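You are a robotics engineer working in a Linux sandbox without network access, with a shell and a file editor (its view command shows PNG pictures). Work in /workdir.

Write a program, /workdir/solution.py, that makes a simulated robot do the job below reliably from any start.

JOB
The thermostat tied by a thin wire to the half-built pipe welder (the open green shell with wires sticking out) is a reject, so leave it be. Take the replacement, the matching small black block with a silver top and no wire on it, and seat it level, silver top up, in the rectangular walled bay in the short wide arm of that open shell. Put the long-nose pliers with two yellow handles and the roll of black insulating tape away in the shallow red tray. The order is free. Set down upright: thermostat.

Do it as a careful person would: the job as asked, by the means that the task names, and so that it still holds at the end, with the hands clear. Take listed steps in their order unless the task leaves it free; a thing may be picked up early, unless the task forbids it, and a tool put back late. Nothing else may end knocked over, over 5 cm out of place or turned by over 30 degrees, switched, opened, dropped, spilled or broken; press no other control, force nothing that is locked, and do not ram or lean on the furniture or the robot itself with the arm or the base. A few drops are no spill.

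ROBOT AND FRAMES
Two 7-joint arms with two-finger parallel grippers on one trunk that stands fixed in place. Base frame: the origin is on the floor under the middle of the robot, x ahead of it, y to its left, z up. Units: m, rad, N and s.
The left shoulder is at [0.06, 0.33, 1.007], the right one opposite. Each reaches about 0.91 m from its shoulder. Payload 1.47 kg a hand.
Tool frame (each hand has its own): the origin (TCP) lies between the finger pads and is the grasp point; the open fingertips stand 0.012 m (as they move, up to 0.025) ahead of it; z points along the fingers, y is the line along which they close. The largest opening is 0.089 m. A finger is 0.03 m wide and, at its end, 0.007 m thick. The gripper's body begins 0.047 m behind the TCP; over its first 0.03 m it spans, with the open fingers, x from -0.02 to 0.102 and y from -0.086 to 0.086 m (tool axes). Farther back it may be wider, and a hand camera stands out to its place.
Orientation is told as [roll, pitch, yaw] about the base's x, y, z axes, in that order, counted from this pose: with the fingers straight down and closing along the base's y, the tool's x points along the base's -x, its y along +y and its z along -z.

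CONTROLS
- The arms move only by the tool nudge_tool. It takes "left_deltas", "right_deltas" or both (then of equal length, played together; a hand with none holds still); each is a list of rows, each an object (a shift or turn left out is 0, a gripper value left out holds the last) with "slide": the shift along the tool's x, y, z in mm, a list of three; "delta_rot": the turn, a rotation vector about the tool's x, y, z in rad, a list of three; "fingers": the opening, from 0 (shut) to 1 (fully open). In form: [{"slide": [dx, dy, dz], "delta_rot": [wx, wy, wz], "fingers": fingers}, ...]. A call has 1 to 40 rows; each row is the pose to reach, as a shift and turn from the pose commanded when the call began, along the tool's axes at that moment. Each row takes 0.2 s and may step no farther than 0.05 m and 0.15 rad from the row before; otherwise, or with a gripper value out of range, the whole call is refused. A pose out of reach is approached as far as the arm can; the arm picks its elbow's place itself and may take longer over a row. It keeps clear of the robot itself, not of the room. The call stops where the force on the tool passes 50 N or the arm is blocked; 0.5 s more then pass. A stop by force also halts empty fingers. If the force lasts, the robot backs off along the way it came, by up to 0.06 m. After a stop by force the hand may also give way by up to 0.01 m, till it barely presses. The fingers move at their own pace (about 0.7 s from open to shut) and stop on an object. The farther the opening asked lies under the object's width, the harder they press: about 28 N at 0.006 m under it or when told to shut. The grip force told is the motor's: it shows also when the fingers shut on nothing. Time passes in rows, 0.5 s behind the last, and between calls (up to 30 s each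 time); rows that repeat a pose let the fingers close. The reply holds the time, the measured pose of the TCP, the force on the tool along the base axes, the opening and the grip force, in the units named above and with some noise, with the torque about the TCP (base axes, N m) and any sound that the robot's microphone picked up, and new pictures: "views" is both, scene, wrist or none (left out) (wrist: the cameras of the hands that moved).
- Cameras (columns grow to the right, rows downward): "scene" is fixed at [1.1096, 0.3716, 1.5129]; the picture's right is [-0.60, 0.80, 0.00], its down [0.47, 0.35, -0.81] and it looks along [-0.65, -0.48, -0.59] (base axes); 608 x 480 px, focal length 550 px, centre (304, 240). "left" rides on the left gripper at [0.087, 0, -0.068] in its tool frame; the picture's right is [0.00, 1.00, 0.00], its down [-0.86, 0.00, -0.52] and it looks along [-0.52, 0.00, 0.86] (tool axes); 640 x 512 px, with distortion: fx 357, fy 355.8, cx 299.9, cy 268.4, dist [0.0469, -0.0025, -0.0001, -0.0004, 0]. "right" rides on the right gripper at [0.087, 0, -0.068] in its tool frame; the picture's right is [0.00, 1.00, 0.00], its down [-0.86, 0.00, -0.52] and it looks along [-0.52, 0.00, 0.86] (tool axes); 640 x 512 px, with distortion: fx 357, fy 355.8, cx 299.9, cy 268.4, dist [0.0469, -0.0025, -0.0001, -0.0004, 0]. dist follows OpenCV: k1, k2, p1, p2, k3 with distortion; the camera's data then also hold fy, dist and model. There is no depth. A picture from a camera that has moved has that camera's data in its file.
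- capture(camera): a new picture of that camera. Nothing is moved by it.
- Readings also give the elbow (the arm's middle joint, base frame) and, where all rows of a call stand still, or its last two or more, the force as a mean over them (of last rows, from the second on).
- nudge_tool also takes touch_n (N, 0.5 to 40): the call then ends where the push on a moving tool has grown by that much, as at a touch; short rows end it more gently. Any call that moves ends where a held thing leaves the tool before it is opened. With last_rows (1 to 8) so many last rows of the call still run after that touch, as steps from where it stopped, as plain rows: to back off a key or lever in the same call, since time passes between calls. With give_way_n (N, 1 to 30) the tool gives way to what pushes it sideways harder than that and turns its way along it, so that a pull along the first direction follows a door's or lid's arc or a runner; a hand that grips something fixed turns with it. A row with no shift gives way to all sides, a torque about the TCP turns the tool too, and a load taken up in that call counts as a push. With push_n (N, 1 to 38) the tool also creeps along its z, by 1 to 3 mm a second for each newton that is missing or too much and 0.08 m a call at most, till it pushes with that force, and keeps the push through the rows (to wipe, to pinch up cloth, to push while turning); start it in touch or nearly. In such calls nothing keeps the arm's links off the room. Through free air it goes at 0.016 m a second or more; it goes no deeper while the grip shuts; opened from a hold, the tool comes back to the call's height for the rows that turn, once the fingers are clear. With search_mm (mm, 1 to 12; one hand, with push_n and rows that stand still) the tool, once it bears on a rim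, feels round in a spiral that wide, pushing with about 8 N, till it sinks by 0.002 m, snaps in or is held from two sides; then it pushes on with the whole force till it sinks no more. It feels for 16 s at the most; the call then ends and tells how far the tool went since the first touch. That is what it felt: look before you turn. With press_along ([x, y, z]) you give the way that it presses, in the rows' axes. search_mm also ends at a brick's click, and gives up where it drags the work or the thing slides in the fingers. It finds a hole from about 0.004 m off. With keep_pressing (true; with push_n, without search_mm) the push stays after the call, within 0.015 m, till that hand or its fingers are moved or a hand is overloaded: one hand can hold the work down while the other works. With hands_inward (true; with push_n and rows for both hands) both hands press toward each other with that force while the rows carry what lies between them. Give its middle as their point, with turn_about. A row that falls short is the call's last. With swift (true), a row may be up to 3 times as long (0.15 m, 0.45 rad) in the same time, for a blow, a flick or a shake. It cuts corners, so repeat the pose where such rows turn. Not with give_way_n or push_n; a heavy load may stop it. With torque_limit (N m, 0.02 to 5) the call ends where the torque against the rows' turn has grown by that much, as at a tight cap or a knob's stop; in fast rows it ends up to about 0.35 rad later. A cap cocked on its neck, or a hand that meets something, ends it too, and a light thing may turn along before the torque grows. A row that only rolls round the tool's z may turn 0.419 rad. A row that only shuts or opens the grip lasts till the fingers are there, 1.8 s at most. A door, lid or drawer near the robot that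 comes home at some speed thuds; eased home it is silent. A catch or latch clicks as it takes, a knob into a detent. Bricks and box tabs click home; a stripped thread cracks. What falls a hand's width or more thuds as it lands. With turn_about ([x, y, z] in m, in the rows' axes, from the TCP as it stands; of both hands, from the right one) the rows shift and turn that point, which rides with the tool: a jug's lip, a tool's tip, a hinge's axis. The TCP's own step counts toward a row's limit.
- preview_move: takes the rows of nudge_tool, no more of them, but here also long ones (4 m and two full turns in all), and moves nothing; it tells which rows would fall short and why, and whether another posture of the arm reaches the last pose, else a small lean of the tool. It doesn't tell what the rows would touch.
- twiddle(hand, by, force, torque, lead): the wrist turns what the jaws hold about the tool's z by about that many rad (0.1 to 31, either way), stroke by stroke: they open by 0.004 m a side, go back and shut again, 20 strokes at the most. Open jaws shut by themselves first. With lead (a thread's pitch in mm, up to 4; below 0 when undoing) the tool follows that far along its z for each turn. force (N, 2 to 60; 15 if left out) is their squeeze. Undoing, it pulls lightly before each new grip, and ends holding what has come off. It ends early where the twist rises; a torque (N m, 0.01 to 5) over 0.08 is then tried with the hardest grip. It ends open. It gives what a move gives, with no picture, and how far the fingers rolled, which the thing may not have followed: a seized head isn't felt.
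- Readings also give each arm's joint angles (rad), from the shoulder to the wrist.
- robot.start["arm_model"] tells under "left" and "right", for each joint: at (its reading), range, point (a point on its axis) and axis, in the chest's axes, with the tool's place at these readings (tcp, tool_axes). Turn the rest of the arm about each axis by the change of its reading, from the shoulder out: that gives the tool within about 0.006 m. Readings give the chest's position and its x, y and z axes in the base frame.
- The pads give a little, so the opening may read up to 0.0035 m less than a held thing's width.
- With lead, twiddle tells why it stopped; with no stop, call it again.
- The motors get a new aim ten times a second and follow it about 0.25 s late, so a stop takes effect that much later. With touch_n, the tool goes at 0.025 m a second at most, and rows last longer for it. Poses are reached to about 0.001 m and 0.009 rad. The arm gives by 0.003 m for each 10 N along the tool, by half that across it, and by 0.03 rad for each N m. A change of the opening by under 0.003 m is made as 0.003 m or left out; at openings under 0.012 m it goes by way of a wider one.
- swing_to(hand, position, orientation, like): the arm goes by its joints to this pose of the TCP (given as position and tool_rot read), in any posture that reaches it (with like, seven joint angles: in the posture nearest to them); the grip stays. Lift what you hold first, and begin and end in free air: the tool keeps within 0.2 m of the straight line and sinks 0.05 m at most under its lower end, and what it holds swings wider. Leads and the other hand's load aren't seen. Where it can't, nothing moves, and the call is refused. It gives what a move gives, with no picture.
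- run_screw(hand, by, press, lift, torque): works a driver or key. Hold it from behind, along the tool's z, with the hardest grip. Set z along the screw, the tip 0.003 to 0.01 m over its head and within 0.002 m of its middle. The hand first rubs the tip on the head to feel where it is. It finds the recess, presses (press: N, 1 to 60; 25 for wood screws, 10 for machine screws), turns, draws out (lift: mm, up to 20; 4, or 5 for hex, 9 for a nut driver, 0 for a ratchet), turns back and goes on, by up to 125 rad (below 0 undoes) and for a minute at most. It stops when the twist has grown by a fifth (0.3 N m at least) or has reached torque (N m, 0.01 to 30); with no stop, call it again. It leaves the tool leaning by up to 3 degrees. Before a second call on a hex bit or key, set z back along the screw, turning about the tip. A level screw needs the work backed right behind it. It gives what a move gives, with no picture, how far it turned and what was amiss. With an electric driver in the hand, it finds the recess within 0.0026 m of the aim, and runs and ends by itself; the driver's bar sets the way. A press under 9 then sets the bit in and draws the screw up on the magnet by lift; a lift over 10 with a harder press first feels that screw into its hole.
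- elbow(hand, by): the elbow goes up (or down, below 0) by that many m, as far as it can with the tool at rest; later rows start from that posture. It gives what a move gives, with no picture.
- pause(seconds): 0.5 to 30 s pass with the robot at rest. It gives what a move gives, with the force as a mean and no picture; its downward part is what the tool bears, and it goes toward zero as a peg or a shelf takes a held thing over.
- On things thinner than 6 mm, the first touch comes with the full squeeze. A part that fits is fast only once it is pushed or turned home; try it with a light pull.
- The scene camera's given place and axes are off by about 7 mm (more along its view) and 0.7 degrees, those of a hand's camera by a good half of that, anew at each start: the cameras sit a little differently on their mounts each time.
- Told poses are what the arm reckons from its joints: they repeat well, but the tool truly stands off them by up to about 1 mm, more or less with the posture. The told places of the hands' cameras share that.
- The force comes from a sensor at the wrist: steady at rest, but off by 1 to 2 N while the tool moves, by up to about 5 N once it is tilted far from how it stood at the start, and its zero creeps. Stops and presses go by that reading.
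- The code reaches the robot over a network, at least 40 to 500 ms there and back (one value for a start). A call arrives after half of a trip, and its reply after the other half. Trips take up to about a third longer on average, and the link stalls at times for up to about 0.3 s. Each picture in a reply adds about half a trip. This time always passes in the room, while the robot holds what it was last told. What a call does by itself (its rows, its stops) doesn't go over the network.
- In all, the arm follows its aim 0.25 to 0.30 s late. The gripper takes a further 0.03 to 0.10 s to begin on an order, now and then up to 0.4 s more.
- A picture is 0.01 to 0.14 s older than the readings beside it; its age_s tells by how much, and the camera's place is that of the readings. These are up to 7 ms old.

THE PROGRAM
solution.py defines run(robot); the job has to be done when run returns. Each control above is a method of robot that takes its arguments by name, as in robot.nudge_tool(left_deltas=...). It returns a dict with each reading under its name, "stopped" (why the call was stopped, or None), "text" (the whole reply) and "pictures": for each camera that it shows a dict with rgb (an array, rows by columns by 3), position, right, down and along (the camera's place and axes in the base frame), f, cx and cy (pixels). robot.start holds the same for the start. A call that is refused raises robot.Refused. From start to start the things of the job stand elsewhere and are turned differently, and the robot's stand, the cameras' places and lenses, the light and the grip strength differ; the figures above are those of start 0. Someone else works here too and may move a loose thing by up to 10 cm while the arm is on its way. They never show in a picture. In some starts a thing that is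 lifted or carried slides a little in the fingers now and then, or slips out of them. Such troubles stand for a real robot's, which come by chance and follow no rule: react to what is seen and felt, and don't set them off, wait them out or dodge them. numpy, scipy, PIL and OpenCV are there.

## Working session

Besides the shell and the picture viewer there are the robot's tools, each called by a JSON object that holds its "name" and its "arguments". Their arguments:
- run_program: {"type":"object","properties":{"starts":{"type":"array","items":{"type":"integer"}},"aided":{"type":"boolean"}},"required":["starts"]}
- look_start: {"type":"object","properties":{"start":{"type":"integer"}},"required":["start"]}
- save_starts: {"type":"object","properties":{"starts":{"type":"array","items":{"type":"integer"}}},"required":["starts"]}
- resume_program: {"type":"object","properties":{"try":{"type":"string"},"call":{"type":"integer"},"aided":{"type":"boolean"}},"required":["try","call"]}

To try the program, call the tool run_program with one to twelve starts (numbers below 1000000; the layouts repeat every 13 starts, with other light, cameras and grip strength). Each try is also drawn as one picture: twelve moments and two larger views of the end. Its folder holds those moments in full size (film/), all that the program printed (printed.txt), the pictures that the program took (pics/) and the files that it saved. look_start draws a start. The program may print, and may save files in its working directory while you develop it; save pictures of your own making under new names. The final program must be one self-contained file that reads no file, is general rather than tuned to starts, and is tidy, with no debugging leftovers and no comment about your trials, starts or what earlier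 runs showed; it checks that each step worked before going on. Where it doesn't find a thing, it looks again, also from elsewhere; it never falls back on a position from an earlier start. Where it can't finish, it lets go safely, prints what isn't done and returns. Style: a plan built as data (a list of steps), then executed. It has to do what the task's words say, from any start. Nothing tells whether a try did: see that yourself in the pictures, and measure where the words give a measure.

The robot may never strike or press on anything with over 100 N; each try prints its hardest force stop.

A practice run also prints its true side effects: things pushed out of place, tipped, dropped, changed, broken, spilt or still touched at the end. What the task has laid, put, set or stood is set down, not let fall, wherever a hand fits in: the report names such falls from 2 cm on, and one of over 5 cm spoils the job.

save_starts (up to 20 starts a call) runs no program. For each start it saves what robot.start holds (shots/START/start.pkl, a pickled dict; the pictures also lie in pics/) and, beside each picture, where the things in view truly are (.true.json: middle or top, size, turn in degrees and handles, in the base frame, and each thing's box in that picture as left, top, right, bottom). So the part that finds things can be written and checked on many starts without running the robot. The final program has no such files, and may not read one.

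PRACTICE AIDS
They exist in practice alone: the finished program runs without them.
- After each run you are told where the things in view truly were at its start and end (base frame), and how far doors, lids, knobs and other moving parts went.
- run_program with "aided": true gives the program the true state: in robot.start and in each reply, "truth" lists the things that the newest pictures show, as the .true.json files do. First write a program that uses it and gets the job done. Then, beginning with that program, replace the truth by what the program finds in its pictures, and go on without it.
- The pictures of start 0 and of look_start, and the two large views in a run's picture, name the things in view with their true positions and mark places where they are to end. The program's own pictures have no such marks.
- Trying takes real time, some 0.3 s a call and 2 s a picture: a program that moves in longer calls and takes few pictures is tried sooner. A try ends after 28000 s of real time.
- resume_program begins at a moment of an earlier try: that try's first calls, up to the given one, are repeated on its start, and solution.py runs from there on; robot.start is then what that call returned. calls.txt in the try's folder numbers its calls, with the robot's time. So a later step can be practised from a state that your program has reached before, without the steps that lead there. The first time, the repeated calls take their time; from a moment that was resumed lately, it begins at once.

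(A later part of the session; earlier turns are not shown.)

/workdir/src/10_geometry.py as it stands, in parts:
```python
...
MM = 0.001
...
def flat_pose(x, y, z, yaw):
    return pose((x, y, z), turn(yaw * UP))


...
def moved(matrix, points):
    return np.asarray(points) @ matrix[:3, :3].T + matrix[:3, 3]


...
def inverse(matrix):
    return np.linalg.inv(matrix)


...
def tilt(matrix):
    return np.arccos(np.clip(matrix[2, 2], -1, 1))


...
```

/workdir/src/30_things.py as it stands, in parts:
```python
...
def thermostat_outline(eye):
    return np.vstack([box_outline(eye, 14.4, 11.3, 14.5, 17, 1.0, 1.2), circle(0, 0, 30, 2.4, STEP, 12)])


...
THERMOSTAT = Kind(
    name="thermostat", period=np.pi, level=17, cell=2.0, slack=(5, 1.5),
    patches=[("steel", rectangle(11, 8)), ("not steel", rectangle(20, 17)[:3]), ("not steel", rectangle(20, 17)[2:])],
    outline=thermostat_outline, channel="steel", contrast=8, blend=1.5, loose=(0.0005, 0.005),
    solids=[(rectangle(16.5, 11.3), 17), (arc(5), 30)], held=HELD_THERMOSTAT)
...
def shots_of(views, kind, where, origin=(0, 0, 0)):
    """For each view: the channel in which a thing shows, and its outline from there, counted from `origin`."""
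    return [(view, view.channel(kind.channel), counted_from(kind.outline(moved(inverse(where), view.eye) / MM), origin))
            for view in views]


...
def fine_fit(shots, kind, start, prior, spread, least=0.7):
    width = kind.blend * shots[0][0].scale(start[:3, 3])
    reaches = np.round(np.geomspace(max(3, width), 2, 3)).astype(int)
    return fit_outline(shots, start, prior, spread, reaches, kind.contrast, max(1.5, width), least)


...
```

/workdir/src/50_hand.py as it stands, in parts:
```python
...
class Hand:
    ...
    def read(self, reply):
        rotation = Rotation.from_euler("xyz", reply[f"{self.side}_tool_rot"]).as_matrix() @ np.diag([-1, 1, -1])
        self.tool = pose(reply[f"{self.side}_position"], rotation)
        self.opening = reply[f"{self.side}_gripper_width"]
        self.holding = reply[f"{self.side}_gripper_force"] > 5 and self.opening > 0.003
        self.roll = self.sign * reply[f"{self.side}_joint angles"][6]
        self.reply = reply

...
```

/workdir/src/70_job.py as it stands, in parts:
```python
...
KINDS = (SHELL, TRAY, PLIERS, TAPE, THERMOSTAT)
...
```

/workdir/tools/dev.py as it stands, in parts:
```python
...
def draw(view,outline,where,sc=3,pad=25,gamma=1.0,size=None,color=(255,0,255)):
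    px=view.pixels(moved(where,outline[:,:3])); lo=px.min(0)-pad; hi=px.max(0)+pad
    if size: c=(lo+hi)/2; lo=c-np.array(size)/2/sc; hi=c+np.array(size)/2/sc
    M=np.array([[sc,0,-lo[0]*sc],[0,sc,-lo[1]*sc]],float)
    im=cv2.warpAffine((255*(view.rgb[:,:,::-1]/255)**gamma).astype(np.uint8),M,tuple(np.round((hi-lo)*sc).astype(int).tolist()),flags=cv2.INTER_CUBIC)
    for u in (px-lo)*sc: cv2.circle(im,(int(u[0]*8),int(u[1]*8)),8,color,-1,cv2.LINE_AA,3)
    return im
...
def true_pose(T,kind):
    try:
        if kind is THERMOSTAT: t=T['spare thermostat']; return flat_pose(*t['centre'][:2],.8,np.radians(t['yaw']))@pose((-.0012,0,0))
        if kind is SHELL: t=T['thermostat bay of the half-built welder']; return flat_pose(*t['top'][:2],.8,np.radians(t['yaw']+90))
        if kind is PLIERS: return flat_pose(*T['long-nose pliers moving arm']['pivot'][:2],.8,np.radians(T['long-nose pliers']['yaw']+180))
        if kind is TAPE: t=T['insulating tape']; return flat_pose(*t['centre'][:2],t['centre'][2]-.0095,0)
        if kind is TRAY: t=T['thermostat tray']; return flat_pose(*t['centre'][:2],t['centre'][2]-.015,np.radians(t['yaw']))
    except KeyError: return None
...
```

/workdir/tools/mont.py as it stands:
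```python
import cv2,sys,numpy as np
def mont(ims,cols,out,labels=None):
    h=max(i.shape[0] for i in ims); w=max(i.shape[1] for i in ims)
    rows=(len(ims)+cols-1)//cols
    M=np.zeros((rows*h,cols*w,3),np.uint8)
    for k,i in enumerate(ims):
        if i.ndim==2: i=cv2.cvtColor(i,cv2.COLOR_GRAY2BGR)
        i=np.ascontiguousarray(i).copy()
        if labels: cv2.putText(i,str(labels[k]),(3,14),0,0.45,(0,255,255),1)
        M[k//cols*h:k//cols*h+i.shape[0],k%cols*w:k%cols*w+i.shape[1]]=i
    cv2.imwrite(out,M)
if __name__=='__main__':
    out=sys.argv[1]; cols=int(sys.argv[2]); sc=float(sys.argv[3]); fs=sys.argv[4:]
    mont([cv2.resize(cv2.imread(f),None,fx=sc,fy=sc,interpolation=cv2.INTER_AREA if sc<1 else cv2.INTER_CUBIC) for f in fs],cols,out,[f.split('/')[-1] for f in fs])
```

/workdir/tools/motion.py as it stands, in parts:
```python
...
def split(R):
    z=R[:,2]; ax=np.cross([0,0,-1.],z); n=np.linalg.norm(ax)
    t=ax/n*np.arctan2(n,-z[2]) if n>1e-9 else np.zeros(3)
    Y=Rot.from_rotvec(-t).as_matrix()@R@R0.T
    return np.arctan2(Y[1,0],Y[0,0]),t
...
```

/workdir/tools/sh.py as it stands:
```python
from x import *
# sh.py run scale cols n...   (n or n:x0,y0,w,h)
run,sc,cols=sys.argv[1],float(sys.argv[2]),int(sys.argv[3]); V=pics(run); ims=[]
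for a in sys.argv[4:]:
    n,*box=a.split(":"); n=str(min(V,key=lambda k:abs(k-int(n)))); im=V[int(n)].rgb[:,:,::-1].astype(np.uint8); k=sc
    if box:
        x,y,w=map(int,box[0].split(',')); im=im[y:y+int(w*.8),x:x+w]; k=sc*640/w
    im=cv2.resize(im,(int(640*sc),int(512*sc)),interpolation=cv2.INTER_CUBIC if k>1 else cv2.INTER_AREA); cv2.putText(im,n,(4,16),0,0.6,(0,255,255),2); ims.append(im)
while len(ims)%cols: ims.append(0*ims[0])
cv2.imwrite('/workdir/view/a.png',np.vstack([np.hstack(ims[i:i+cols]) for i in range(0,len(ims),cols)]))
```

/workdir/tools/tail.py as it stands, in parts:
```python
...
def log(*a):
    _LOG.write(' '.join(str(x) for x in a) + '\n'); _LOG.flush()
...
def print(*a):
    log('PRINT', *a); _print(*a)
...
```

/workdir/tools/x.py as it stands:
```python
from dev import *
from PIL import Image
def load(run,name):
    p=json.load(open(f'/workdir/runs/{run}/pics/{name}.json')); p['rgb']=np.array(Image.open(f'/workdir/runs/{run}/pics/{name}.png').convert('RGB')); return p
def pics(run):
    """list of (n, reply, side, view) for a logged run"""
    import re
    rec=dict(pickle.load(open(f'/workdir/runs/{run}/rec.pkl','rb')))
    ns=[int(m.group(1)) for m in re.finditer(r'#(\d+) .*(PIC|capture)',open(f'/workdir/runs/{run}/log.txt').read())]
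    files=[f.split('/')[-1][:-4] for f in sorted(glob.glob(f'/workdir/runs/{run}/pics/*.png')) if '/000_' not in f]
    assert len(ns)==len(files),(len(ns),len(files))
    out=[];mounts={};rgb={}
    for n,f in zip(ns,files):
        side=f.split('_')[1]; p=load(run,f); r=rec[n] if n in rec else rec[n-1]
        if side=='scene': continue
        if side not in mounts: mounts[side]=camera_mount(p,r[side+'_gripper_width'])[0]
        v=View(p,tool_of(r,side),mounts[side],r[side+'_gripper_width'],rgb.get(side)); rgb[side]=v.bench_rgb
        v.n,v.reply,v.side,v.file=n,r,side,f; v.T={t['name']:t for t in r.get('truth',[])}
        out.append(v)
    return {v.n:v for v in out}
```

```bash
cd /workdir && grep -nE "refit tray|held pliers|no longer" runs/012_start*/log.txt | cut -c1-230
```

```text
runs/012_start13/log.txt:67:    refit tray support 0.97 moved [-0.   1.8 -0.1 -1.3  5.  -0.5] TRUE [0.74, -0.25, 0.822] yaw -75.0 tilt 5 [0.8, 0.843]
runs/012_start13/log.txt:99:    held pliers support 0.65 moved [ -0.1   0.    1.6   0.6 -23.3 -21.9] at [597.4 -98.4 849.8   1.3  16.3] 0.1s TRUE [0.572, -0.1, 0.857] yaw -157.0 tilt 8 [0.599, -0.097, 0.854]
runs/012_start13/log.txt:101:    held pliers support 0.63 moved [-0.1 -0.   0.   0.2 -7.3  2.2] at [ 753.3 -223.6  845.5    2.1   42.1] 0.1s TRUE [0.731, -0.236, 0.854] yaw -131.0 tilt 5 [0.754, -0.221, 0.849]
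runs/012_start13/log.txt:102:    refit tray support 0.91 moved [-1.  -0.1  1.3  1.3  5.9  1.4] TRUE [0.738, -0.253, 0.818] yaw -75.0 tilt 3 [0.8, 0.837]
runs/012_start20/log.txt:71:    refit tray support 0.98 moved [ -1.4   0.7  -0.7 -13.8  23.    1.4] TRUE [0.768, -0.224, 0.817] yaw -92.0 tilt 1 [0.8, 0.833]
runs/012_start20/log.txt:265:    held pliers support 0.83 moved [  0.2  -0.1  -0.2   0.1 -20.3   7.3] at [627.9 -79.8 843.    1.1 163.8] 0.1s TRUE [0.651, -0.091, 0.847] yaw -9.0 tilt 0 [0.627, -0.079, 0.842]
runs/012_start20/log.txt:267:    held pliers support 0.85 moved [  0.2   0.1  -0.9  -0.  -20.2   1.8] at [ 746.4 -249.1  842.8    1.6 -154.2] 0.1s TRUE [0.772, -0.242, 0.846] yaw 33.0 tilt 1 [0.745, -0.249, 0.841]
runs/012_start20/log.txt:268:    refit tray support 0.97 moved [ -0.4   0.4   0.1 -10.3  -0.1  -1.7] TRUE [0.768, -0.224, 0.815] yaw -91.0 tilt 0 [0.8, 0.83]
runs/012_start24/log.txt:24:PRINT seat the spare thermostat in the shell's bay: the thermostat is no longer where it was; looking again
runs/012_start24/log.txt:173:    refit tray support 0.44 moved [ 0.4  0.5 -0.1 11.1 -9.5  3.8] TRUE [0.819, -0.167, 0.817] yaw -90.0 tilt 1 [0.8, 0.833]
runs/012_start24/log.txt:180:PRINT put the insulating tape in the red tray: the tray is no longer where it was; looking again
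runs/012_start24/log.txt:201:    refit tray support 0.64 moved [-0.8  0.3 -0.   9.9 -8.4  4.3] TRUE [0.819, -0.167, 0.817] yaw -90.0 tilt 1 [0.8, 0.833]
runs/012_start24/log.txt:238:    held pliers support 0.73 moved [  0.5   0.1  -2.5   0.   52.3 -12.3] at [763.7 -85.5 834.2   3.    2.8] 0.1s TRUE [0.74, -0.082, 0.845] yaw -170.0 tilt 0 [0.768, -0.085, 0.84]
runs/012_start24/log.txt:268:    held pliers support 0.76 moved [  0.    0.1  -1.7   0.   27.6 -10. ] at [764.4 -85.5 836.9   1.6   2.5] 0.1s TRUE [0.741, -0.082, 0.845] yaw -171.0 tilt 0 [0.768, -0.085, 0.841]
runs/012_start27/log.txt:70:    refit tray support 0.99 moved [-0.1 -0.6  0.7  0.6 -6.5 -1.4] TRUE [0.8, -0.188, 0.818] yaw -1.0 tilt 2 [0.8, 0.836]
runs/012_start27/log.txt:107:    held pliers support 0.73 moved [-0.   0.1 -2.2 -0.2 28.6  3.4] at [667.3 -85.7 839.7   1.3   2.4] 0.1s TRUE [0.643, -0.082, 0.849] yaw -171.0 tilt 0 [0.67, -0.085, 0.844]
runs/012_start27/log.txt:137:    held pliers support 0.76 moved [ 0.3  0.1 -3.3 -0.1 44.7 -1.3] at [668.8 -85.5 838.6   2.3   2.8] 0.1s TRUE [0.645, -0.082, 0.849] yaw -171.0 tilt 0 [0.672, -0.085, 0.845]
runs/012_start27/log.txt:167:    held pliers support 0.77 moved [-0.   0.1 -1.9 -0.2 23.8 -3.8] at [669.7 -85.3 840.8   0.9   2.8] 0.1s TRUE [0.646, -0.082, 0.849] yaw -171.0 tilt 0 [0.673, -0.085, 0.844]
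runs/012_start27/log.txt:220:    held pliers support 0.73 moved [-0.1  0.1 -1.1 -0.1  7.6 -2.6] at [672.  -84.7 840.    1.8   4.5] 0.1s TRUE [0.649, -0.082, 0.849] yaw -169.0 tilt 0 [0.676, -0.085, 0.845]
runs/012_start27/log.txt:222:    held pliers support 0.83 moved [-0.1 -0.1 -0.2 -0.1  5.8  3.4] at [ 819.6 -172.7  840.2    2.5   54. ] 0.1s TRUE [0.802, -0.188, 0.851] yaw -119.0 tilt 1 [0.822, -0.169, 0.846]
runs/012_start27/log.txt:223:    refit tray support 0.99 moved [-0.9 -0.1  0.2  3.2  1.5  0.9] TRUE [0.8, -0.188, 0.818] yaw -1.0 tilt 2 [0.8, 0.836]
runs/012_start28/log.txt:70:    refit tray support 0.94 moved [ 0.8  0.3  1.1 10.4  1.9  3.8] TRUE [0.725, -0.209, 0.816] yaw -19.0 tilt 1 [0.8, 0.833]
runs/012_start28/log.txt:107:    held pliers support 0.71 moved [ 0.  -0.  -1.6 -0.2 30.3  1.6] at [645.5 -90.4 838.6   1.9  -1.3] 0.1s TRUE [0.622, -0.085, 0.847] yaw -174.0 tilt 0 [0.649, -0.09, 0.842]
runs/012_start28/log.txt:137:    held pliers support 0.76 moved [ 0.  -0.1 -1.1 -0.2 32.9 12.3] at [647.6 -90.2 839.    1.8  -1.5] 0.1s TRUE [0.624, -0.084, 0.847] yaw -174.0 tilt 0 [0.651, -0.09, 0.842]
runs/012_start28/log.txt:165:    held pliers support 0.73 moved [ 0.  -0.1 -1.2 -0.2 33.   4.1] at [652.5 -80.5 839.    1.8  -6.4] 0.1s TRUE [0.629, -0.073, 0.847] yaw -179.0 tilt 0 [0.656, -0.08, 0.843]
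runs/012_start28/log.txt:195:    held pliers support 0.73 moved [-0.1  0.  -1.  -0.3 26.2 -3.1] at [654.7 -81.9 839.6   1.4  -7. ] 0.1s TRUE [0.631, -0.074, 0.847] yaw -180.0 tilt 0 [0.657, -0.082, 0.842]
runs/012_start28/log.txt:197:    held pliers support 0.79 moved [-0.1 -0.2 -0.  -0.3  4.1  5.5] at [ 714.6 -177.4  841.9    1.5   94.9] 0.1s TRUE [0.712, -0.202, 0.849] yaw -78.0 tilt 0 [0.714, -0.174, 0.845]
runs/012_start28/log.txt:198:    refit tray support 0.93 moved [-0.7  2.5  0.  -0.7 41.5 -0.3] TRUE [0.724, -0.204, 0.818] yaw -26.0 tilt 2 [0.8, 0.836]
runs/012_start28/log.txt:225:    held pliers support 0.76 moved [-0.2 -0.3 -1.5 -0.3 -4.1 16.7] at [ 712.5 -178.1  842.8    5.6   97. ] 0.1s TRUE [0.71, -0.202, 0.852] yaw -76.0 tilt 5 [0.712, -0.175, 0.845]
runs/012_start28/log.txt:227:    held pliers support 0.77 moved [-0.1  0.  -0.2 -0.4 13.7  2.7] at [ 713.9 -175.8  843.3    2.3   92.5] 0.1s TRUE [0.71, -0.2, 0.851] yaw -80.0 tilt 4 [0.714, -0.173, 0.846]
runs/012_start28/log.txt:228:    refit tray support 0.99 moved [ 1.   3.3  0.9 13.1 -6.7 17.5] TRUE [0.721, -0.205, 0.818] yaw -25.0 tilt 2 [0.8, 0.836]
runs/012_start28/log.txt:290:    held pliers support 0.72 moved [-0.1 -0.4 -0.1 -0.2  5.2 22.5] at [ 710.3 -178.3  845.7    7.    94.9] 0.1s TRUE [0.707, -0.203, 0.855] yaw -78.0 tilt 5 [0.71, -0.176, 0.848]
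runs/012_start28/log.txt:292:    held pliers support 0.76 moved [-0.2 -0.   0.1 -0.3 -4.9  0.5] at [ 708.7 -175.1  845.6    1.8   94.3] 0.1s TRUE [0.706, -0.2, 0.852] yaw -79.0 tilt 3 [0.709, -0.173, 0.848]
runs/012_start28/log.txt:293:    refit tray support 0.65 moved [  7.    4.4  -0.1  17.5   0.4 101.7] TRUE [0.709, -0.212, 0.818] yaw -18.0 tilt 2 [0.8, 0.836]
runs/012_start28/log.txt:300:PRINT put the long-nose pliers in the red tray: the tray is no longer where it was; looking again
runs/012_start28/log.txt:323:    held pliers support 0.71 moved [ -0.1  -0.3   0.4   0.1 -58.5  24.6] at [ 697.9 -178.6  843.4   10.8  105. ] 0.1s TRUE [0.699, -0.207, 0.847] yaw -67.0 tilt 13 [0.697, -0.179, 0.848]
runs/012_start28/log.txt:325:    held pliers support 0.76 moved [ -0.1  -0.   -0.4  -0.  -20.8   4.6] at [ 697.4 -185.3  839.9    1.6  102. ] 0.1s TRUE [0.698, -0.212, 0.848] yaw -71.0 tilt 2 [0.697, -0.185, 0.844]
runs/012_start28/log.txt:326:    refit tray support 0.86 moved [-0.6 -1.5  1.1 -5.1  8.7 -1.7] TRUE [0.71, -0.212, 0.818] yaw -19.0 tilt 2 [0.8, 0.835]
runs/012_start28/log.txt:330:    held pliers support 0.85 moved [   0.1    0.1    0.3   -0.2 -220.5    1.7] at [ 698.8 -185.   830.4   12.   102.7] 0.1s TRUE [0.7, -0.212, 0.829] yaw -70.0 tilt 9 [0.699, -0.184, 0.829]
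runs/012_start28/log.txt:332:    held pliers support 0.85 moved [  0.1  -0.   -0.4  -0.2 -11.6   1.7] at [ 698.6 -185.1  850.    12.5  102.7] 0.1s TRUE [0.7, -0.212, 0.848] yaw -71.0 tilt 9 [0.699, -0.184, 0.848]
runs/012_start28/log.txt:334:    held pliers support 0.86 moved [  0.   -0.   -0.5  -0.2 -11.4   0.3] at [ 698.  -185.3  849.9    1.6  101.9] 0.1s TRUE [0.699, -0.212, 0.854] yaw -71.0 tilt 5 [0.698, -0.185, 0.848]
runs/012_start28/log.txt:335:    refit tray support 0.98 moved [-0.3 -0.8  0.8 -5.3 11.2 -3.5] TRUE [0.71, -0.212, 0.818] yaw -19.0 tilt 2 [0.8, 0.835]
runs/012_start28/log.txt:340:    held pliers support 0.79 moved [  0.    0.3   2.2  -0.3 -55.9 -17.8] at [ 698.7 -184.8  821.     2.9  100.6] 0.1s TRUE [0.698, -0.212, 0.826] yaw -72.0 tilt 8 [0.699, -0.184, 0.825]
runs/012_start28/log.txt:342:    held pliers support 0.81 moved [ -0.   -0.1  -0.9  -0.3 -34.4  -0.9] at [ 698.6 -185.2  844.5    4.5  100.5] 0.1s TRUE [0.698, -0.212, 0.848] yaw -72.0 tilt 8 [0.698, -0.184, 0.847]
runs/012_start28/log.txt:344:    held pliers support 0.79 moved [  0.   -0.   -0.6  -0.4 -22.7  -0.4] at [ 696.7 -186.7  844.7    1.6  102.2] 0.1s TRUE [0.697, -0.213, 0.85] yaw -70.0 tilt 4 [0.697, -0.186, 0.846]
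runs/012_start28/log.txt:345:    refit tray support 0.93 moved [-0.6 -1.   0.6 -6.7  9.4 -5. ] TRUE [0.71, -0.211, 0.818] yaw -19.0 tilt 2 [0.8, 0.835]
runs/012_start28/log.txt:349:    held pliers support 0.79 moved [  0.1   0.1   0.6  -0.3 -33.2   0.9] at [ 700.4 -185.4  820.1    2.4  101.9] 0.1s TRUE [0.701, -0.213, 0.826] yaw -71.0 tilt 9 [0.7, -0.185, 0.824]
runs/012_start28/log.txt:379:    held pliers support 0.73 moved [  0.3   0.1  -3.9   0.2 123.3  -2. ] at [ 692.4 -182.   828.3    4.4  111.3] 0.1s TRUE [0.697, -0.206, 0.832] yaw -62.0 tilt 6 [0.692, -0.18, 0.825]
runs/012_start28/log.txt:409:    held pliers support 0.82 moved [  0.2  -0.1  -0.8  -0.  -23.6   3.8] at [ 697.1 -178.5  846.1    5.5  107.8] 0.1s TRUE [0.7, -0.204, 0.852] yaw -65.0 tilt 6 [0.697, -0.177, 0.844]
runs/012_start28/log.txt:411:    held pliers support 0.87 moved [  0.2  -0.   -1.1   0.  -21.6  -0.2] at [ 698.4 -183.6  845.5    1.6  102.1] 0.1s TRUE [0.699, -0.21, 0.849] yaw -71.0 tilt 3 [0.698, -0.183, 0.843]
runs/012_start28/log.txt:412:    refit tray support 0.97 moved [ 1.4  0.5  1.6 15.5  1.3 15. ] TRUE [0.707, -0.211, 0.818] yaw -20.0 tilt 2 [0.8, 0.836]
runs/012_start28/log.txt:439:    held pliers support 0.82 moved [  0.1   0.   -0.1  -0.1 -34.1  -1.9] at [ 699.5 -181.6  850.1    4.5  101.1] 0.1s TRUE [0.7, -0.208, 0.856] yaw -71.0 tilt 4 [0.699, -0.181, 0.849]
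runs/012_start28/log.txt:441:    held pliers support 0.85 moved [  0.1  -0.   -0.9  -0.2 -19.7   1.7] at [ 699.7 -186.9  848.1    1.4  102.6] 0.1s TRUE [0.7, -0.213, 0.852] yaw -70.0 tilt 5 [0.7, -0.186, 0.847]
runs/012_start28/log.txt:442:    refit tray support 0.99 moved [ 0.5 -0.9  1.  -7.   3.3  4.6] TRUE [0.707, -0.211, 0.818] yaw -20.0 tilt 2 [0.8, 0.835]
runs/012_start28/log.txt:505:    held pliers support 0.62 moved [  0.2   0.1   0.7  -0.3 -33.7   0.1] at [ 699.8 -186.4  847.6    4.7  102.7] 0.1s TRUE [0.701, -0.211, 0.852] yaw -70.0 tilt 5 [0.7, -0.184, 0.845]
runs/012_start28/log.txt:507:    held pliers support 0.63 moved [  0.2  -0.   -0.7  -0.3 -24.3   0. ] at [ 697.3 -186.4  846.9    1.4  103.4] 0.1s TRUE [0.698, -0.212, 0.849] yaw -70.0 tilt 6 [0.697, -0.184, 0.844]
runs/012_start28/log.txt:508:    refit tray support 0.10 moved [  2.    6.1  -1.7  16.9   1.6 168.8] TRUE [0.669, -0.221, 0.818] yaw -10.0 tilt 2 [0.8, 0.835]
runs/012_start28/log.txt:514:PRINT put the long-nose pliers in the red tray: the tray is no longer where it was; looking again
runs/012_start28/log.txt:655:    refit tray support 0.12 moved [  4.5   7.8   0.4  -1.7   2.2 -48.8] TRUE [0.657, -0.239, 0.818] yaw -43.0 tilt 2 [0.8, 0.835]
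runs/012_start28/log.txt:661:PRINT put the long-nose pliers in the red tray: the tray is no longer where it was; looking again
runs/012_start30/log.txt:24:PRINT seat the spare thermostat in the shell's bay: the thermostat is no longer where it was; looking again
runs/012_start30/log.txt:84:    refit tray support 1.00 moved [-0.1  0.8 -0.1 -6.2  0.2 -2.1] TRUE [0.818, -0.122, 0.817] yaw -91.0 tilt 1 [0.8, 0.833]
runs/012_start30/log.txt:119:    held pliers support 0.76 moved [ 0.4  0.3 -2.7 -0.2 52.8 -4.1] at [716.9 -35.5 833.9   3.    1.5] 0.1s TRUE [0.694, -0.032, 0.845] yaw -172.0 tilt 0 [0.721, -0.036, 0.84]
runs/012_start30/log.txt:148:    held pliers support 0.74 moved [ 0.7  0.1 -3.8  0.1 74.4 -7. ] at [719.  -36.3 831.5   4.3   0.8] 0.1s TRUE [0.696, -0.032, 0.842] yaw -172.0 tilt 4 [0.722, -0.036, 0.836]
runs/012_start30/log.txt:177:    held pliers support 0.74 moved [ 0.4  0.3 -2.6 -0.1 51.  -4.3] at [719.6 -34.6 834.3   2.8   1.7] 0.1s TRUE [0.696, -0.031, 0.845] yaw -171.0 tilt 0 [0.724, -0.035, 0.84]
runs/012_start30/log.txt:206:    held pliers support 0.77 moved [ 0.1  0.3 -2.2 -0.3 28.2 -1.8] at [721.8 -33.5 834.2   1.7   2.8] 0.1s TRUE [0.698, -0.03, 0.843] yaw -170.0 tilt 0 [0.725, -0.034, 0.838]
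runs/012_start30/log.txt:235:    held pliers support 0.73 moved [ 0.4  0.3 -2.5 -0.1 47.8  4.2] at [722.4 -32.8 834.6   2.7   4.1] 0.1s TRUE [0.699, -0.03, 0.845] yaw -169.0 tilt 0 [0.726, -0.033, 0.84]
runs/012_start30/log.txt:301:    held pliers support 0.76 moved [-0.1  0.3 -2.3 -0.3 17.9 -4.3] at [724.3 -33.7 836.4   1.1   3.6] 0.1s TRUE [0.7, -0.031, 0.844] yaw -169.0 tilt 0 [0.727, -0.034, 0.84]
runs/012_start30/log.txt:331:    held pliers support 0.76 moved [ 0.2  0.3 -2.1 -0.2 34.4 -7.4] at [725.9 -33.1 835.7   2.    4.6] 0.1s TRUE [0.702, -0.031, 0.845] yaw -168.0 tilt 0 [0.729, -0.033, 0.84]
runs/012_start30/log.txt:361:    held pliers support 0.76 moved [ 0.2  0.2 -2.  -0.2 38.8  3. ] at [726.1 -32.5 833.8   2.2   6. ] 0.1s TRUE [0.702, -0.03, 0.843] yaw -167.0 tilt 0 [0.73, -0.033, 0.838]
runs/012_start30/log.txt:391:    held pliers support 0.74 moved [ 0.2  0.2 -1.9 -0.2 33.4  3.6] at [727.7 -31.9 835.8   1.9   6. ] 0.1s TRUE [0.704, -0.03, 0.845] yaw -167.0 tilt 0 [0.731, -0.032, 0.84]
runs/012_start30/log.txt:421:    held pliers support 0.72 moved [ 0.1  0.5 -3.3 -0.5 33.3  3.8] at [728.8 -33.4 832.6   1.9   6.7] 0.1s TRUE [0.705, -0.032, 0.841] yaw -166.0 tilt 3 [0.732, -0.033, 0.837]
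runs/012_start30/log.txt:487:    held pliers support 0.76 moved [ 0.2  0.2 -2.3 -0.3 35.2  1.6] at [730.1 -33.4 835.1   2.1   7. ] 0.1s TRUE [0.706, -0.032, 0.844] yaw -166.0 tilt 0 [0.734, -0.033, 0.84]
runs/012_start30/log.txt:517:    held pliers support 0.76 moved [ 0.2  0.3 -2.  -0.3 35.2 -2.8] at [731.1 -33.  836.1   2.    7.6] 0.1s TRUE [0.707, -0.031, 0.845] yaw -166.0 tilt 0 [0.734, -0.033, 0.841]
runs/012_start30/log.txt:547:    held pliers support 0.72 moved [ 0.2  0.2 -1.7 -0.3 35.5  8.5] at [732.3 -32.2 836.2   2.    8.8] 0.1s TRUE [0.708, -0.031, 0.845] yaw -164.0 tilt 0 [0.736, -0.032, 0.841]
runs/012_start30/log.txt:577:    held pliers support 0.74 moved [ 0.1  0.2 -1.8 -0.2 33.6  1. ] at [733.2 -34.1 836.2   1.8   7.9] 0.1s TRUE [0.709, -0.033, 0.845] yaw -165.0 tilt 0 [0.736, -0.034, 0.84]
runs/012_start30/log.txt:607:    held pliers support 0.76 moved [ 0.   0.3 -1.5 -0.3 29.4 -3.6] at [734.7 -33.2 837.3   1.6   8.8] 0.1s TRUE [0.71, -0.032, 0.845] yaw -164.0 tilt 0 [0.738, -0.033, 0.841]
runs/012_start30/log.txt:673:    held pliers support 0.76 moved [ 0.2  0.3 -2.4 -0.3 33.1 -2.4] at [736.5 -33.6 834.5   2.1   8.9] 0.0s TRUE [0.713, -0.033, 0.844] yaw -164.0 tilt 0 [0.74, -0.034, 0.839]
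runs/012_start30/log.txt:726:    held pliers support 0.74 moved [  0.3   0.2  -3.3   0.   37.3 -21.3] at [737.2 -19.1 832.9   2.3  19.6] 0.1s TRUE [0.714, -0.022, 0.842] yaw -154.0 tilt 2 [0.741, -0.018, 0.838]
runs/012_start30/log.txt:755:    held pliers support 0.76 moved [ 0.   0.4 -1.3 -0.2 12.8 -9.9] at [737.6 -17.1 836.    1.   21.5] 0.1s TRUE [0.714, -0.021, 0.845] yaw -152.0 tilt 2 [0.741, -0.016, 0.842]
runs/012_start30/log.txt:757:    held pliers support 0.83 moved [-0.  -0.  -0.3 -0.2  6.  -0.1] at [840.1 -97.8 837.6   0.3  25.5] 0.1s TRUE [0.817, -0.104, 0.847] yaw -147.0 tilt 3 [0.843, -0.096, 0.844]
runs/012_start30/log.txt:758:    refit tray support 0.99 moved [-0.9  0.1  0.4 -2.2  0.3 -1.5] TRUE [0.818, -0.122, 0.815] yaw -91.0 tilt 0 [0.8, 0.83]
```

```bash
cd /workdir && sed -n 160,203p runs/012_start24/log.txt | sed -e 's/ q \[[^]]*\] el [0-9.]*//' | cut -c1-220
```

```text
  #81 260.0 nudge r n=3 [0.8238, -0.4245, 0.929] w 0.0359 0.1 F [-0.1, 0.6, 0.1]  PIC 
    aslant tape support 1.00 at [ 911.8 -499.8  802.     3.8    0.1] 0.7s TRUE [0.912, -0.501, 0.811] yaw 16.0 tilt 178 [0.8, 0.821]
LOCATED tape [ 912.9 -500.5  800.     1.1    0. ] TRUE [0.912, -0.501, 0.811] yaw 16.0 tilt 178 [0.8, 0.821]
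PLAN tape right Tray cost 19.3 pads [ 0.   0.  13.8] open 78 lean 50 start [ 912.9 -500.5  800.     1.1  -15. ] place [ 865.2 -184.5  803.3    1.2  -29.8] gaps pick 7.3 place 4.0 body 6.0 11.1s
  #82 273.6 nudge r n=5 [0.8897, -0.4951, 0.8792] w 0.078 0.0 F [-0.4, 0.2, 0.0]  PIC 
    refit tape support 1.00 moved [-1.  -0.2 -0.2  0.8  5.6 -0. ] TRUE [0.912, -0.501, 0.811] yaw 16.0 tilt 178 [0.8, 0.821]
  #83 274.9 nudge r n=2 [0.9078, -0.5007, 0.8639] w 0.078 0.0 F [-0.1, 0.5, 0.4]   
  #84 277.1 nudge r n=7 [0.9074, -0.5, 0.8334] w 0.078 0.1 F [-0.5, 0.3, 0.0] touch  
  #85 278.7 nudge r n=1 [0.9074, -0.4999, 0.8337] w 0.0619 27.9 F [-0.5, 0.5, 0.1]   
  #86 281.1 nudge r n=8 [0.9076, -0.5003, 0.8836] w 0.0619 28.0 F [-0.6, 0.6, -0.2]  PIC 
    held tape support 1.00 moved [-0.   0.1  0.7  0.  -0.1 -0. ] at [ 912.1 -500.6  850.5    1.5  -15.3] 0.1s TRUE [0.913, -0.501, 0.861] yaw 16.0 tilt 178 [0.85, 0.871]
  #87 285.7 nudge r n=18 [0.8613, -0.1813, 0.8826] w 0.0619 28.0 F [-0.7, 0.4, -0.2]  PIC 
    held tape support 1.00 moved [ 0.   0.2  0.7 -0.   0.9  0. ] at [ 865.3 -184.   850.2    1.3  -29.7] 0.1s TRUE [0.866, -0.185, 0.859] yaw 1.0 tilt 179 [0.85, 0.869]
    refit tray support 0.44 moved [ 0.4  0.5 -0.1 11.1 -9.5  3.8] TRUE [0.819, -0.167, 0.817] yaw -90.0 tilt 1 [0.8, 0.833]
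  #88 287.1 nudge r n=2 [0.8614, -0.1816, 0.8828] w 0.0619 28.5 F [-0.6, 0.5, -0.2]  PIC 
  #89 293.4 nudge r n=27 [0.9071, -0.4998, 0.8834] w 0.0619 27.8 F [-0.7, 0.7, -0.1]   
  #90 296.5 nudge r n=11 [0.907, -0.5002, 0.8406] w 0.0619 27.9 F [-0.5, 0.5, -0.2] touch  
  #91 299.0 nudge r n=14 [0.9072, -0.5003, 0.8338] w 0.0619 28.2 F [-0.3, 0.5, 0.9] touch  stopped in row 9 (right hand): the force on the tool changed by as much as was asked; the commanded pose now l
SET DOWN tape off [ 0.  -0.1  1.5 -2.1 -1.  -5.9] tips 8.5
  #92 300.1 nudge r n=1 [0.9072, -0.5003, 0.8336] w 0.066 0.1 F [-0.3, 0.5, 0.0]   
PRINT put the insulating tape in the red tray: the tray is no longer where it was; looking again
  #93 301.6 nudge r n=4 [0.9075, -0.5008, 0.8844] w 0.066 0.1 F [-0.5, 0.2, 0.1]   
  #94 304.6 nudge r n=11 [0.7593, -0.1804, 0.9972] w 0.0359 0.1 F [-0.5, 0.5, 0.4]  PIC 
    spot tray r=0.03 0.2s 0.98*0.98 [ 819.1 -165.9  801.9    1.2   90.3]
    spot pliers r=0.012 0.1s 0.96*0.89 [764.4 -83.4 800.    0.    3.3]
LOCATED tray [ 819.1 -165.9  801.9    1.2   90.3] TRUE [0.819, -0.167, 0.817] yaw -90.0 tilt 1 [0.8, 0.833]
  #95 307.5 nudge r n=9 [0.8305, -0.4855, 0.9325] w 0.0359 0.0 F [-0.4, 0.5, 0.2]  PIC 
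    spot tape r=0.03 0.1s 0.98*1.00 [ 912.4 -501.1  800.     0.6    0. ]
  #96 309.1 nudge r n=3 [0.8302, -0.4247, 0.9328] w 0.0359 0.0 F [-0.3, 0.3, 0.1]  PIC 
    aslant tape support 1.00 at [ 911.9 -500.3  800.8    3.5    0. ] 0.7s TRUE [0.912, -0.501, 0.811] yaw 16.0 tilt 178 [0.8, 0.821]
LOCATED tape [ 912.4 -501.1  800.     0.6    0. ] TRUE [0.912, -0.501, 0.811] yaw 16.0 tilt 178 [0.8, 0.821]
PLAN tape right Tray cost 19.2 pads [ 0.   0.  13.8] open 78 lean 50 start [ 912.4 -501.1  800.     0.6  -15. ] place [ 863.2 -183.7  803.7    1.2  -29.7] gaps pick 6.7 place 4.0 body 8.0 13.0s
  #97 324.8 nudge r n=6 [0.8898, -0.4957, 0.8801] w 0.0775 0.1 F [-0.4, 0.6, -0.1]  PIC 
    refit tape support 1.00 moved [-0.5  0.1  0.1  5.3  0.9 -0. ] TRUE [0.912, -0.501, 0.811] yaw 16.0 tilt 178 [0.8, 0.821]
  #98 326.1 nudge r n=2 [0.9081, -0.5006, 0.8643] w 0.0775 0.1 F [-0.5, 0.3, 0.1]   
  #99 328.4 nudge r n=7 [0.9075, -0.5002, 0.8337] w 0.0775 0.1 F [-0.7, 0.6, 0.1] touch  
  #100 330.3 nudge r n=1 [0.9075, -0.5001, 0.834] w 0.0619 27.5 F [-0.6, 0.6, 0.2]   
  #101 332.7 nudge r n=8 [0.9075, -0.4999, 0.8846] w 0.0619 27.9 F [-0.5, 0.3, -0.1]  PIC 
    held tape support 1.00 moved [-0.2  0.  -0.1 -0.  -4.4 -0. ] at [ 911.8 -500.3  850.6    1.1  -14.9] 0.1s TRUE [0.912, -0.501, 0.861] yaw 16.0 tilt 178 [0.85, 0.872]
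  #102 337.2 nudge r n=18 [0.8601, -0.1797, 0.884] w 0.0619 27.7 F [-0.2, 0.5, -0.2]  PIC 
    held tape support 1.00 moved [ 0.   0.1  0.7 -0.   1.6 -0. ] at [ 863.6 -182.4  850.7    1.2  -29.7] 0.1s TRUE [0.864, -0.183, 0.861] yaw 1.0 tilt 179 [0.851, 0.87]
    refit tray support 0.64 moved [-0.8  0.3 -0.   9.9 -8.4  4.3] TRUE [0.819, -0.167, 0.817] yaw -90.0 tilt 1 [0.8, 0.833]
  #103 340.5 nudge r n=11 [0.8601, -0.1824, 0.8457] w 0.0619 27.3 F [0.0, 0.6, -0.3] touch  
  #104 343.1 nudge r n=15 [0.8604, -0.1819, 0.8372] w 0.0619 28.0 F [-0.7, 0.6, 0.5] touch  stopped in row 10 (right hand): the force on the tool changed by as much as was asked; the commanded pose now 
```

```bash
cd /workdir/tools && python sh.py 012_start24 0.8 2 87 102
```

```text
(no output)
```

View /workdir/view/a.png

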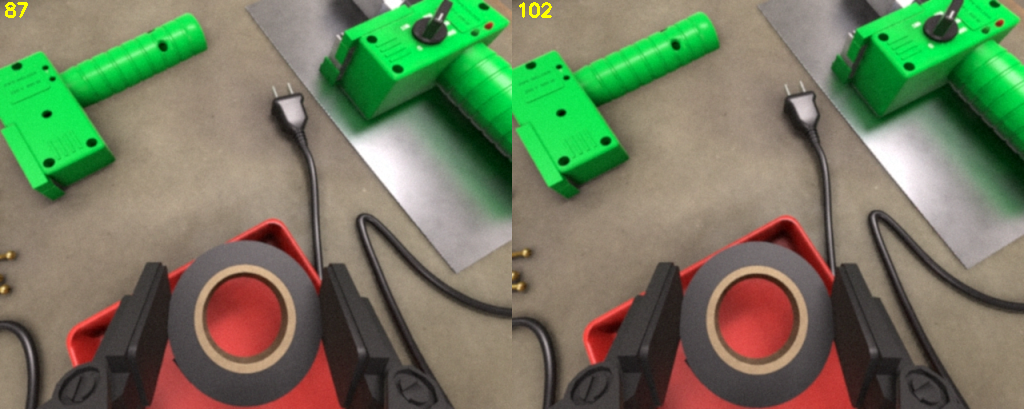

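```bash
cd /workdir && cat tools/x.py tools/dev.py | head -80; grep -c aslant runs/01[234]*/log.txt
```

```text
from dev import *
from PIL import Image
def load(run,name):
    p=json.load(open(f'/workdir/runs/{run}/pics/{name}.json')); p['rgb']=np.array(Image.open(f'/workdir/runs/{run}/pics/{name}.png').convert('RGB')); return p
def pics(run):
    """list of (n, reply, side, view) for a logged run"""
    import re
    rec=dict(pickle.load(open(f'/workdir/runs/{run}/rec.pkl','rb')))
    ns=[int(m.group(1)) for m in re.finditer(r'#(\d+) .*(PIC|capture)',open(f'/workdir/runs/{run}/log.txt').read())]
    files=[f.split('/')[-1][:-4] for f in sorted(glob.glob(f'/workdir/runs/{run}/pics/*.png')) if '/000_' not in f]
    assert len(ns)==len(files),(len(ns),len(files))
    out=[];mounts={};rgb={}
    for n,f in zip(ns,files):
        side=f.split('_')[1]; p=load(run,f); r=rec[n] if n in rec else rec[n-1]
        if side=='scene': continue
        if side not in mounts: mounts[side]=camera_mount(p,r[side+'_gripper_width'])[0]
        v=View(p,tool_of(r,side),mounts[side],r[side+'_gripper_width'],rgb.get(side)); rgb[side]=v.bench_rgb
        v.n,v.reply,v.side,v.file=n,r,side,f; v.T={t['name']:t for t in r.get('truth',[])}
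        out.append(v)
    return {v.n:v for v in out}
import sys,glob,pickle,json,numpy as np,cv2
sys.path.insert(0,'/workdir/tools')
from mont import mont
np.set_printoptions(precision=2,suppress=True,linewidth=170)
for f in sorted(glob.glob('/workdir/src/*.py')): exec(compile(open(f).read(),f,'exec'))
def data(s,run='006'):
    T,D=pickle.load(open(f'/workdir/runs/{run}_start{s}/data.pkl','rb')); return T,dict(D)
def shot(s): return pickle.load(open(f'/workdir/shots/{s}/start.pkl','rb'))
def draw(view,outline,where,sc=3,pad=25,gamma=1.0,size=None,color=(255,0,255)):
    px=view.pixels(moved(where,outline[:,:3])); lo=px.min(0)-pad; hi=px.max(0)+pad
    if size: c=(lo+hi)/2; lo=c-np.array(size)/2/sc; hi=c+np.array(size)/2/sc
    M=np.array([[sc,0,-lo[0]*sc],[0,sc,-lo[1]*sc]],float)
    im=cv2.warpAffine((255*(view.rgb[:,:,::-1]/255)**gamma).astype(np.uint8),M,tuple(np.round((hi-lo)*sc).astype(int).tolist()),flags=cv2.INTER_CUBIC)
    for u in (px-lo)*sc: cv2.circle(im,(int(u[0]*8),int(u[1]*8)),8,color,-1,cv2.LINE_AA,3)
    return im
def vec(M): return np.r_[M[:3,3]*1000,Rotation.from_matrix(M[:3,:3]).as_rotvec()*1000]
def truth(r,name):
    for t in r['truth']:
        if t['name']==name: return t
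def orth(view,where,z,lo,hi,res=0.2):
    a=np.arange(lo[0],hi[0],res); b=np.arange(lo[1],hi[1],res); A,B=np.meshgrid(a,b)
    return sample(view.rgb,view.pixels(moved(where,np.stack([A,B,np.full(A.shape,z)],-1)*MM)))[::-1,:,::-1]
def ticks(im,lo,hi,res=0.2,step=10,dots=True):
    im=np.ascontiguousarray(im.clip(0,255).astype(np.uint8)); H=im.shape[0]
    for a in range(int(np.ceil(lo[0]/step))*step,int(hi[0]),step):
        c=int(round((a-lo[0])/res)); cv2.putText(im,str(a),(c-8,12),0,0.35,(0,255,255),1)
        for b in range(int(np.ceil(lo[1]/step))*step,int(hi[1]),step):
            r=H-1-int(round((b-lo[1])/res)); cv2.putText(im,str(b),(0,r+4),0,0.35,(0,255,255),1)
            if dots: cv2.circle(im,(c,r),1,(255,0,255),-1)
    return im
def true_pose(T,kind):
    try:
        if kind is THERMOSTAT: t=T['spare thermostat']; return flat_pose(*t['centre'][:2],.8,np.radians(t['yaw']))@pose((-.0012,0,0))
        if kind is SHELL: t=T['thermostat bay of the half-built welder']; return flat_pose(*t['top'][:2],.8,np.radians(t['yaw']+90))
        if kind is PLIERS: return flat_pose(*T['long-nose pliers moving arm']['pivot'][:2],.8,np.radians(T['long-nose pliers']['yaw']+180))
        if kind is TAPE: t=T['insulating tape']; return flat_pose(*t['centre'][:2],t['centre'][2]-.0095,0)
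        if kind is TRAY: t=T['thermostat tray']; return flat_pose(*t['centre'][:2],t['centre'][2]-.015,np.radians(t['yaw']))
    except KeyError: return None
def err(p,t,kind):
    d=(p[:3,3]-t[:3,3])*1000
    return np.r_[d,np.degrees(wrapped(heading(p)-heading(t),kind.period)) if kind.period else 0]
_R=pickle.load(open('/workdir/view/mounts.pkl','rb'))
def tool_of(r,side): return pose(r[side+'_position'],Rotation.from_euler('xyz',r[side+'_tool_rot']).as_matrix()@np.diag([-1,1,-1]))
def views(s,tag,D=None,run='006'):
    D=D or data(s,run)[1]; r=D[tag]
    c=[k for k in r['pictures'] if k!='scene'][0]; sv='survey'+c[0].upper()
    return View(r['pictures'][c],tool_of(r,c),CAMERA_ON_TOOL@_R[s,c,sv][0],r[c+'_gripper_width'],View(D[sv]['pictures'][c],tool_of(D[sv],c)).bench_rgb)
runs/012_start13/log.txt:10
runs/012_start20/log.txt:15
runs/012_start24/log.txt:36
runs/012_start27/log.txt:10
runs/012_start28/log.txt:27
runs/012_start30/log.txt:30
runs/013_start24/log.txt:3
runs/013_start27/log.txt:4
runs/013_start28/log.txt:4
runs/013_start30/log.txt:3
runs/014_start27/log.txt:5
runs/014_start28/log.txt:5
runs/014_start30/log.txt:5
```

```bash
cd /workdir/tools && cat > a1.py <<'E'
from x import *
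import re
K={k.name:k for k in KINDS}
rows=[]
for run in sys.argv[1:]:
    V=pics(run); L=open(f'/workdir/runs/{run}/log.txt').read().split('\n'); ns=[]; last=None; tray=None
    for l in L:
        m=re.match(r'  #(\d+) .*PIC',l)
        if m: ns.append(int(m.group(1)))
        m=re.match(r'    spot (\w+) r=0.03 \S+ (\S+)\*(\S+) \[(.*?)\]',l)
        if m: last=(m.group(1),float(m.group(2))*float(m.group(3)),np.array(m.group(4).split(),float))
        m=re.match(r'    aslant (\w+) support (\S+) at \[(.*?)\].*tilt (\d+)',l)
        if m:
            kind=K[m.group(1)]; a=np.array(m.group(3).split(),float); vs=[V[ns[-2]],V[ns[-1]]]
            lv=flat_pose(*last[2][:3]*MM,np.radians(last[2][4]))
            h,ln=kind.loose
            w,s=fine_fit(shots_of(vs,kind,lv),kind,lv,lv,(0.002,0.002,0.002,0.03,0.03,0.05 if kind.period else 1e-4))
            t=int(m.group(4)); t=min(t,180-t)
            rows.append((kind.name,t,run,ns[-1],round(last[1],2),round(s,2),round(np.degrees(tilt(w)),1),float(m.group(2)),a[3],round(a[2]-last[2][2],1)))
for r in sorted(rows): print(*r)
E
python a1.py 012_start13 012_start20 012_start24 012_start27 012_start28 012_start30 > ../view/a1.txt; echo "kind truetilt run n q1 level_support level_tilt aslant_support aslant_tilt dz"; awk '$2>2 || $9>4.5 || $8-$6>0.04' ../view/a1.txt; wc -l ../view/a1.txt
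```

```text
kind truetilt run n q1 level_support level_tilt aslant_support aslant_tilt dz
pliers 4 012_start28 173 0.68 0.69 4.5 0.91 6.1 19.2
pliers 4 012_start28 305 0.77 0.92 4.1 0.92 6.0 1.8
pliers 5 012_start27 114 0.86 0.92 3.9 0.92 5.3 2.5
pliers 5 012_start27 125 0.84 0.93 4.1 0.92 6.2 1.5
pliers 5 012_start28 102 0.79 0.92 4.6 0.92 6.1 3.1
pliers 5 012_start28 117 0.77 0.91 4.5 0.91 6.6 1.7
pliers 5 012_start28 128 0.79 0.9 4.5 0.91 6.7 1.6
pliers 5 012_start28 189 0.8 0.92 4.9 0.92 6.6 5.3
pliers 5 012_start28 204 0.8 0.9 4.8 0.92 6.4 3.4
pliers 5 012_start28 219 0.73 0.92 5.0 0.92 6.8 3.9
pliers 5 012_start28 230 0.76 0.92 4.9 0.92 6.8 4.1
pliers 7 012_start20 86 0.87 0.9 2.8 0.92 7.6 0.7
pliers 7 012_start20 97 0.88 0.91 2.6 0.92 9.0 2.6
pliers 7 012_start28 278 0.58 0.71 3.7 0.9 7.4 21.2
pliers 7 012_start28 289 0.63 0.71 3.6 0.88 7.3 20.3
pliers 9 012_start28 145 0.64 0.67 4.0 0.9 8.7 18.7
pliers 11 012_start13 55 0.87 0.89 4.4 0.92 12.7 -0.5
pliers 11 012_start13 66 0.83 0.83 4.4 0.92 14.9 3.8
pliers 11 012_start13 74 0.83 0.91 4.6 0.91 12.0 0.0
pliers 11 012_start13 85 0.85 0.9 4.8 0.9 12.1 -0.3
pliers 33 012_start28 246 0.43 0.38 0.2 0.8 35.0 27.7
pliers 33 012_start28 253 0.4 0.35 0.5 0.78 34.0 24.1
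pliers 33 012_start28 260 0.38 0.35 0.1 0.78 35.1 26.0
pliers 33 012_start28 267 0.43 0.36 0.6 0.78 34.2 25.3
tape 2 012_start28 286 0.63 0.83 1.5 0.85 6.3 5.6
tape 3 012_start13 38 0.96 1.0 1.6 1.0 3.1 1.4
thermostat 0 012_start24 24 1.0 0.76 1.3 0.79 15.9 2.0
thermostat 0 012_start24 53 0.96 0.9 1.8 0.87 5.1 -1.7
128 ../view/a1.txt
```

```bash
cd /workdir/tools && grep thermostat ../view/a1.txt; cat > a2.py <<'E'
from x import *
V=pics('012_start24'); ims=[]
for n in (23,24,52,53):
    v=V[n]; w=true_pose(v.T,THERMOSTAT)
    ims.append(draw(v,thermostat_outline(moved(inverse(w),v.eye)/MM),w,sc=3,size=(330,330)))
cv2.imwrite('/workdir/view/a.png',np.hstack(ims))
E
python a2.py
```

```text
thermostat 0 012_start13 22 0.92 0.93 0.9 0.93 1.4 1.9
thermostat 0 012_start13 59 0.93 0.95 1.0 0.94 1.3 2.6
thermostat 0 012_start13 78 0.89 0.94 1.1 0.93 1.4 2.0
thermostat 0 012_start20 22 0.93 0.9 0.7 0.89 1.3 3.3
thermostat 0 012_start20 90 0.95 0.86 0.6 0.87 1.2 3.0
thermostat 0 012_start20 126 0.93 0.92 1.0 0.92 1.1 2.4
thermostat 0 012_start24 24 1.0 0.76 1.3 0.79 15.9 2.0
thermostat 0 012_start24 38 0.96 0.83 1.3 0.85 3.2 0.8
thermostat 0 012_start24 53 0.96 0.9 1.8 0.87 5.1 -1.7
thermostat 0 012_start24 69 0.92 0.92 0.8 0.92 1.0 3.3
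thermostat 0 012_start24 165 0.91 0.93 0.5 0.91 0.4 2.5
thermostat 0 012_start24 211 0.93 0.94 0.9 0.94 1.0 2.9
thermostat 0 012_start24 258 0.93 0.93 0.9 0.93 1.2 2.8
thermostat 0 012_start27 22 0.67 0.9 0.9 0.88 1.3 3.7
thermostat 0 012_start27 118 0.58 0.87 1.1 0.86 0.9 3.8
thermostat 0 012_start28 22 0.88 0.91 1.1 0.91 2.1 2.6
thermostat 0 012_start28 121 0.83 0.93 0.9 0.93 0.9 2.2
thermostat 0 012_start28 223 0.88 0.92 1.0 0.91 1.5 1.7
thermostat 0 012_start28 282 0.87 0.93 0.9 0.94 1.1 2.8
thermostat 0 012_start30 26 0.94 0.95 1.0 0.95 2.0 2.3
thermostat 0 012_start30 128 0.94 0.96 0.8 0.96 1.6 1.9
thermostat 0 012_start30 219 0.97 0.93 0.9 0.94 1.1 2.3
thermostat 0 012_start30 310 0.96 0.93 0.5 0.93 1.0 2.3
```

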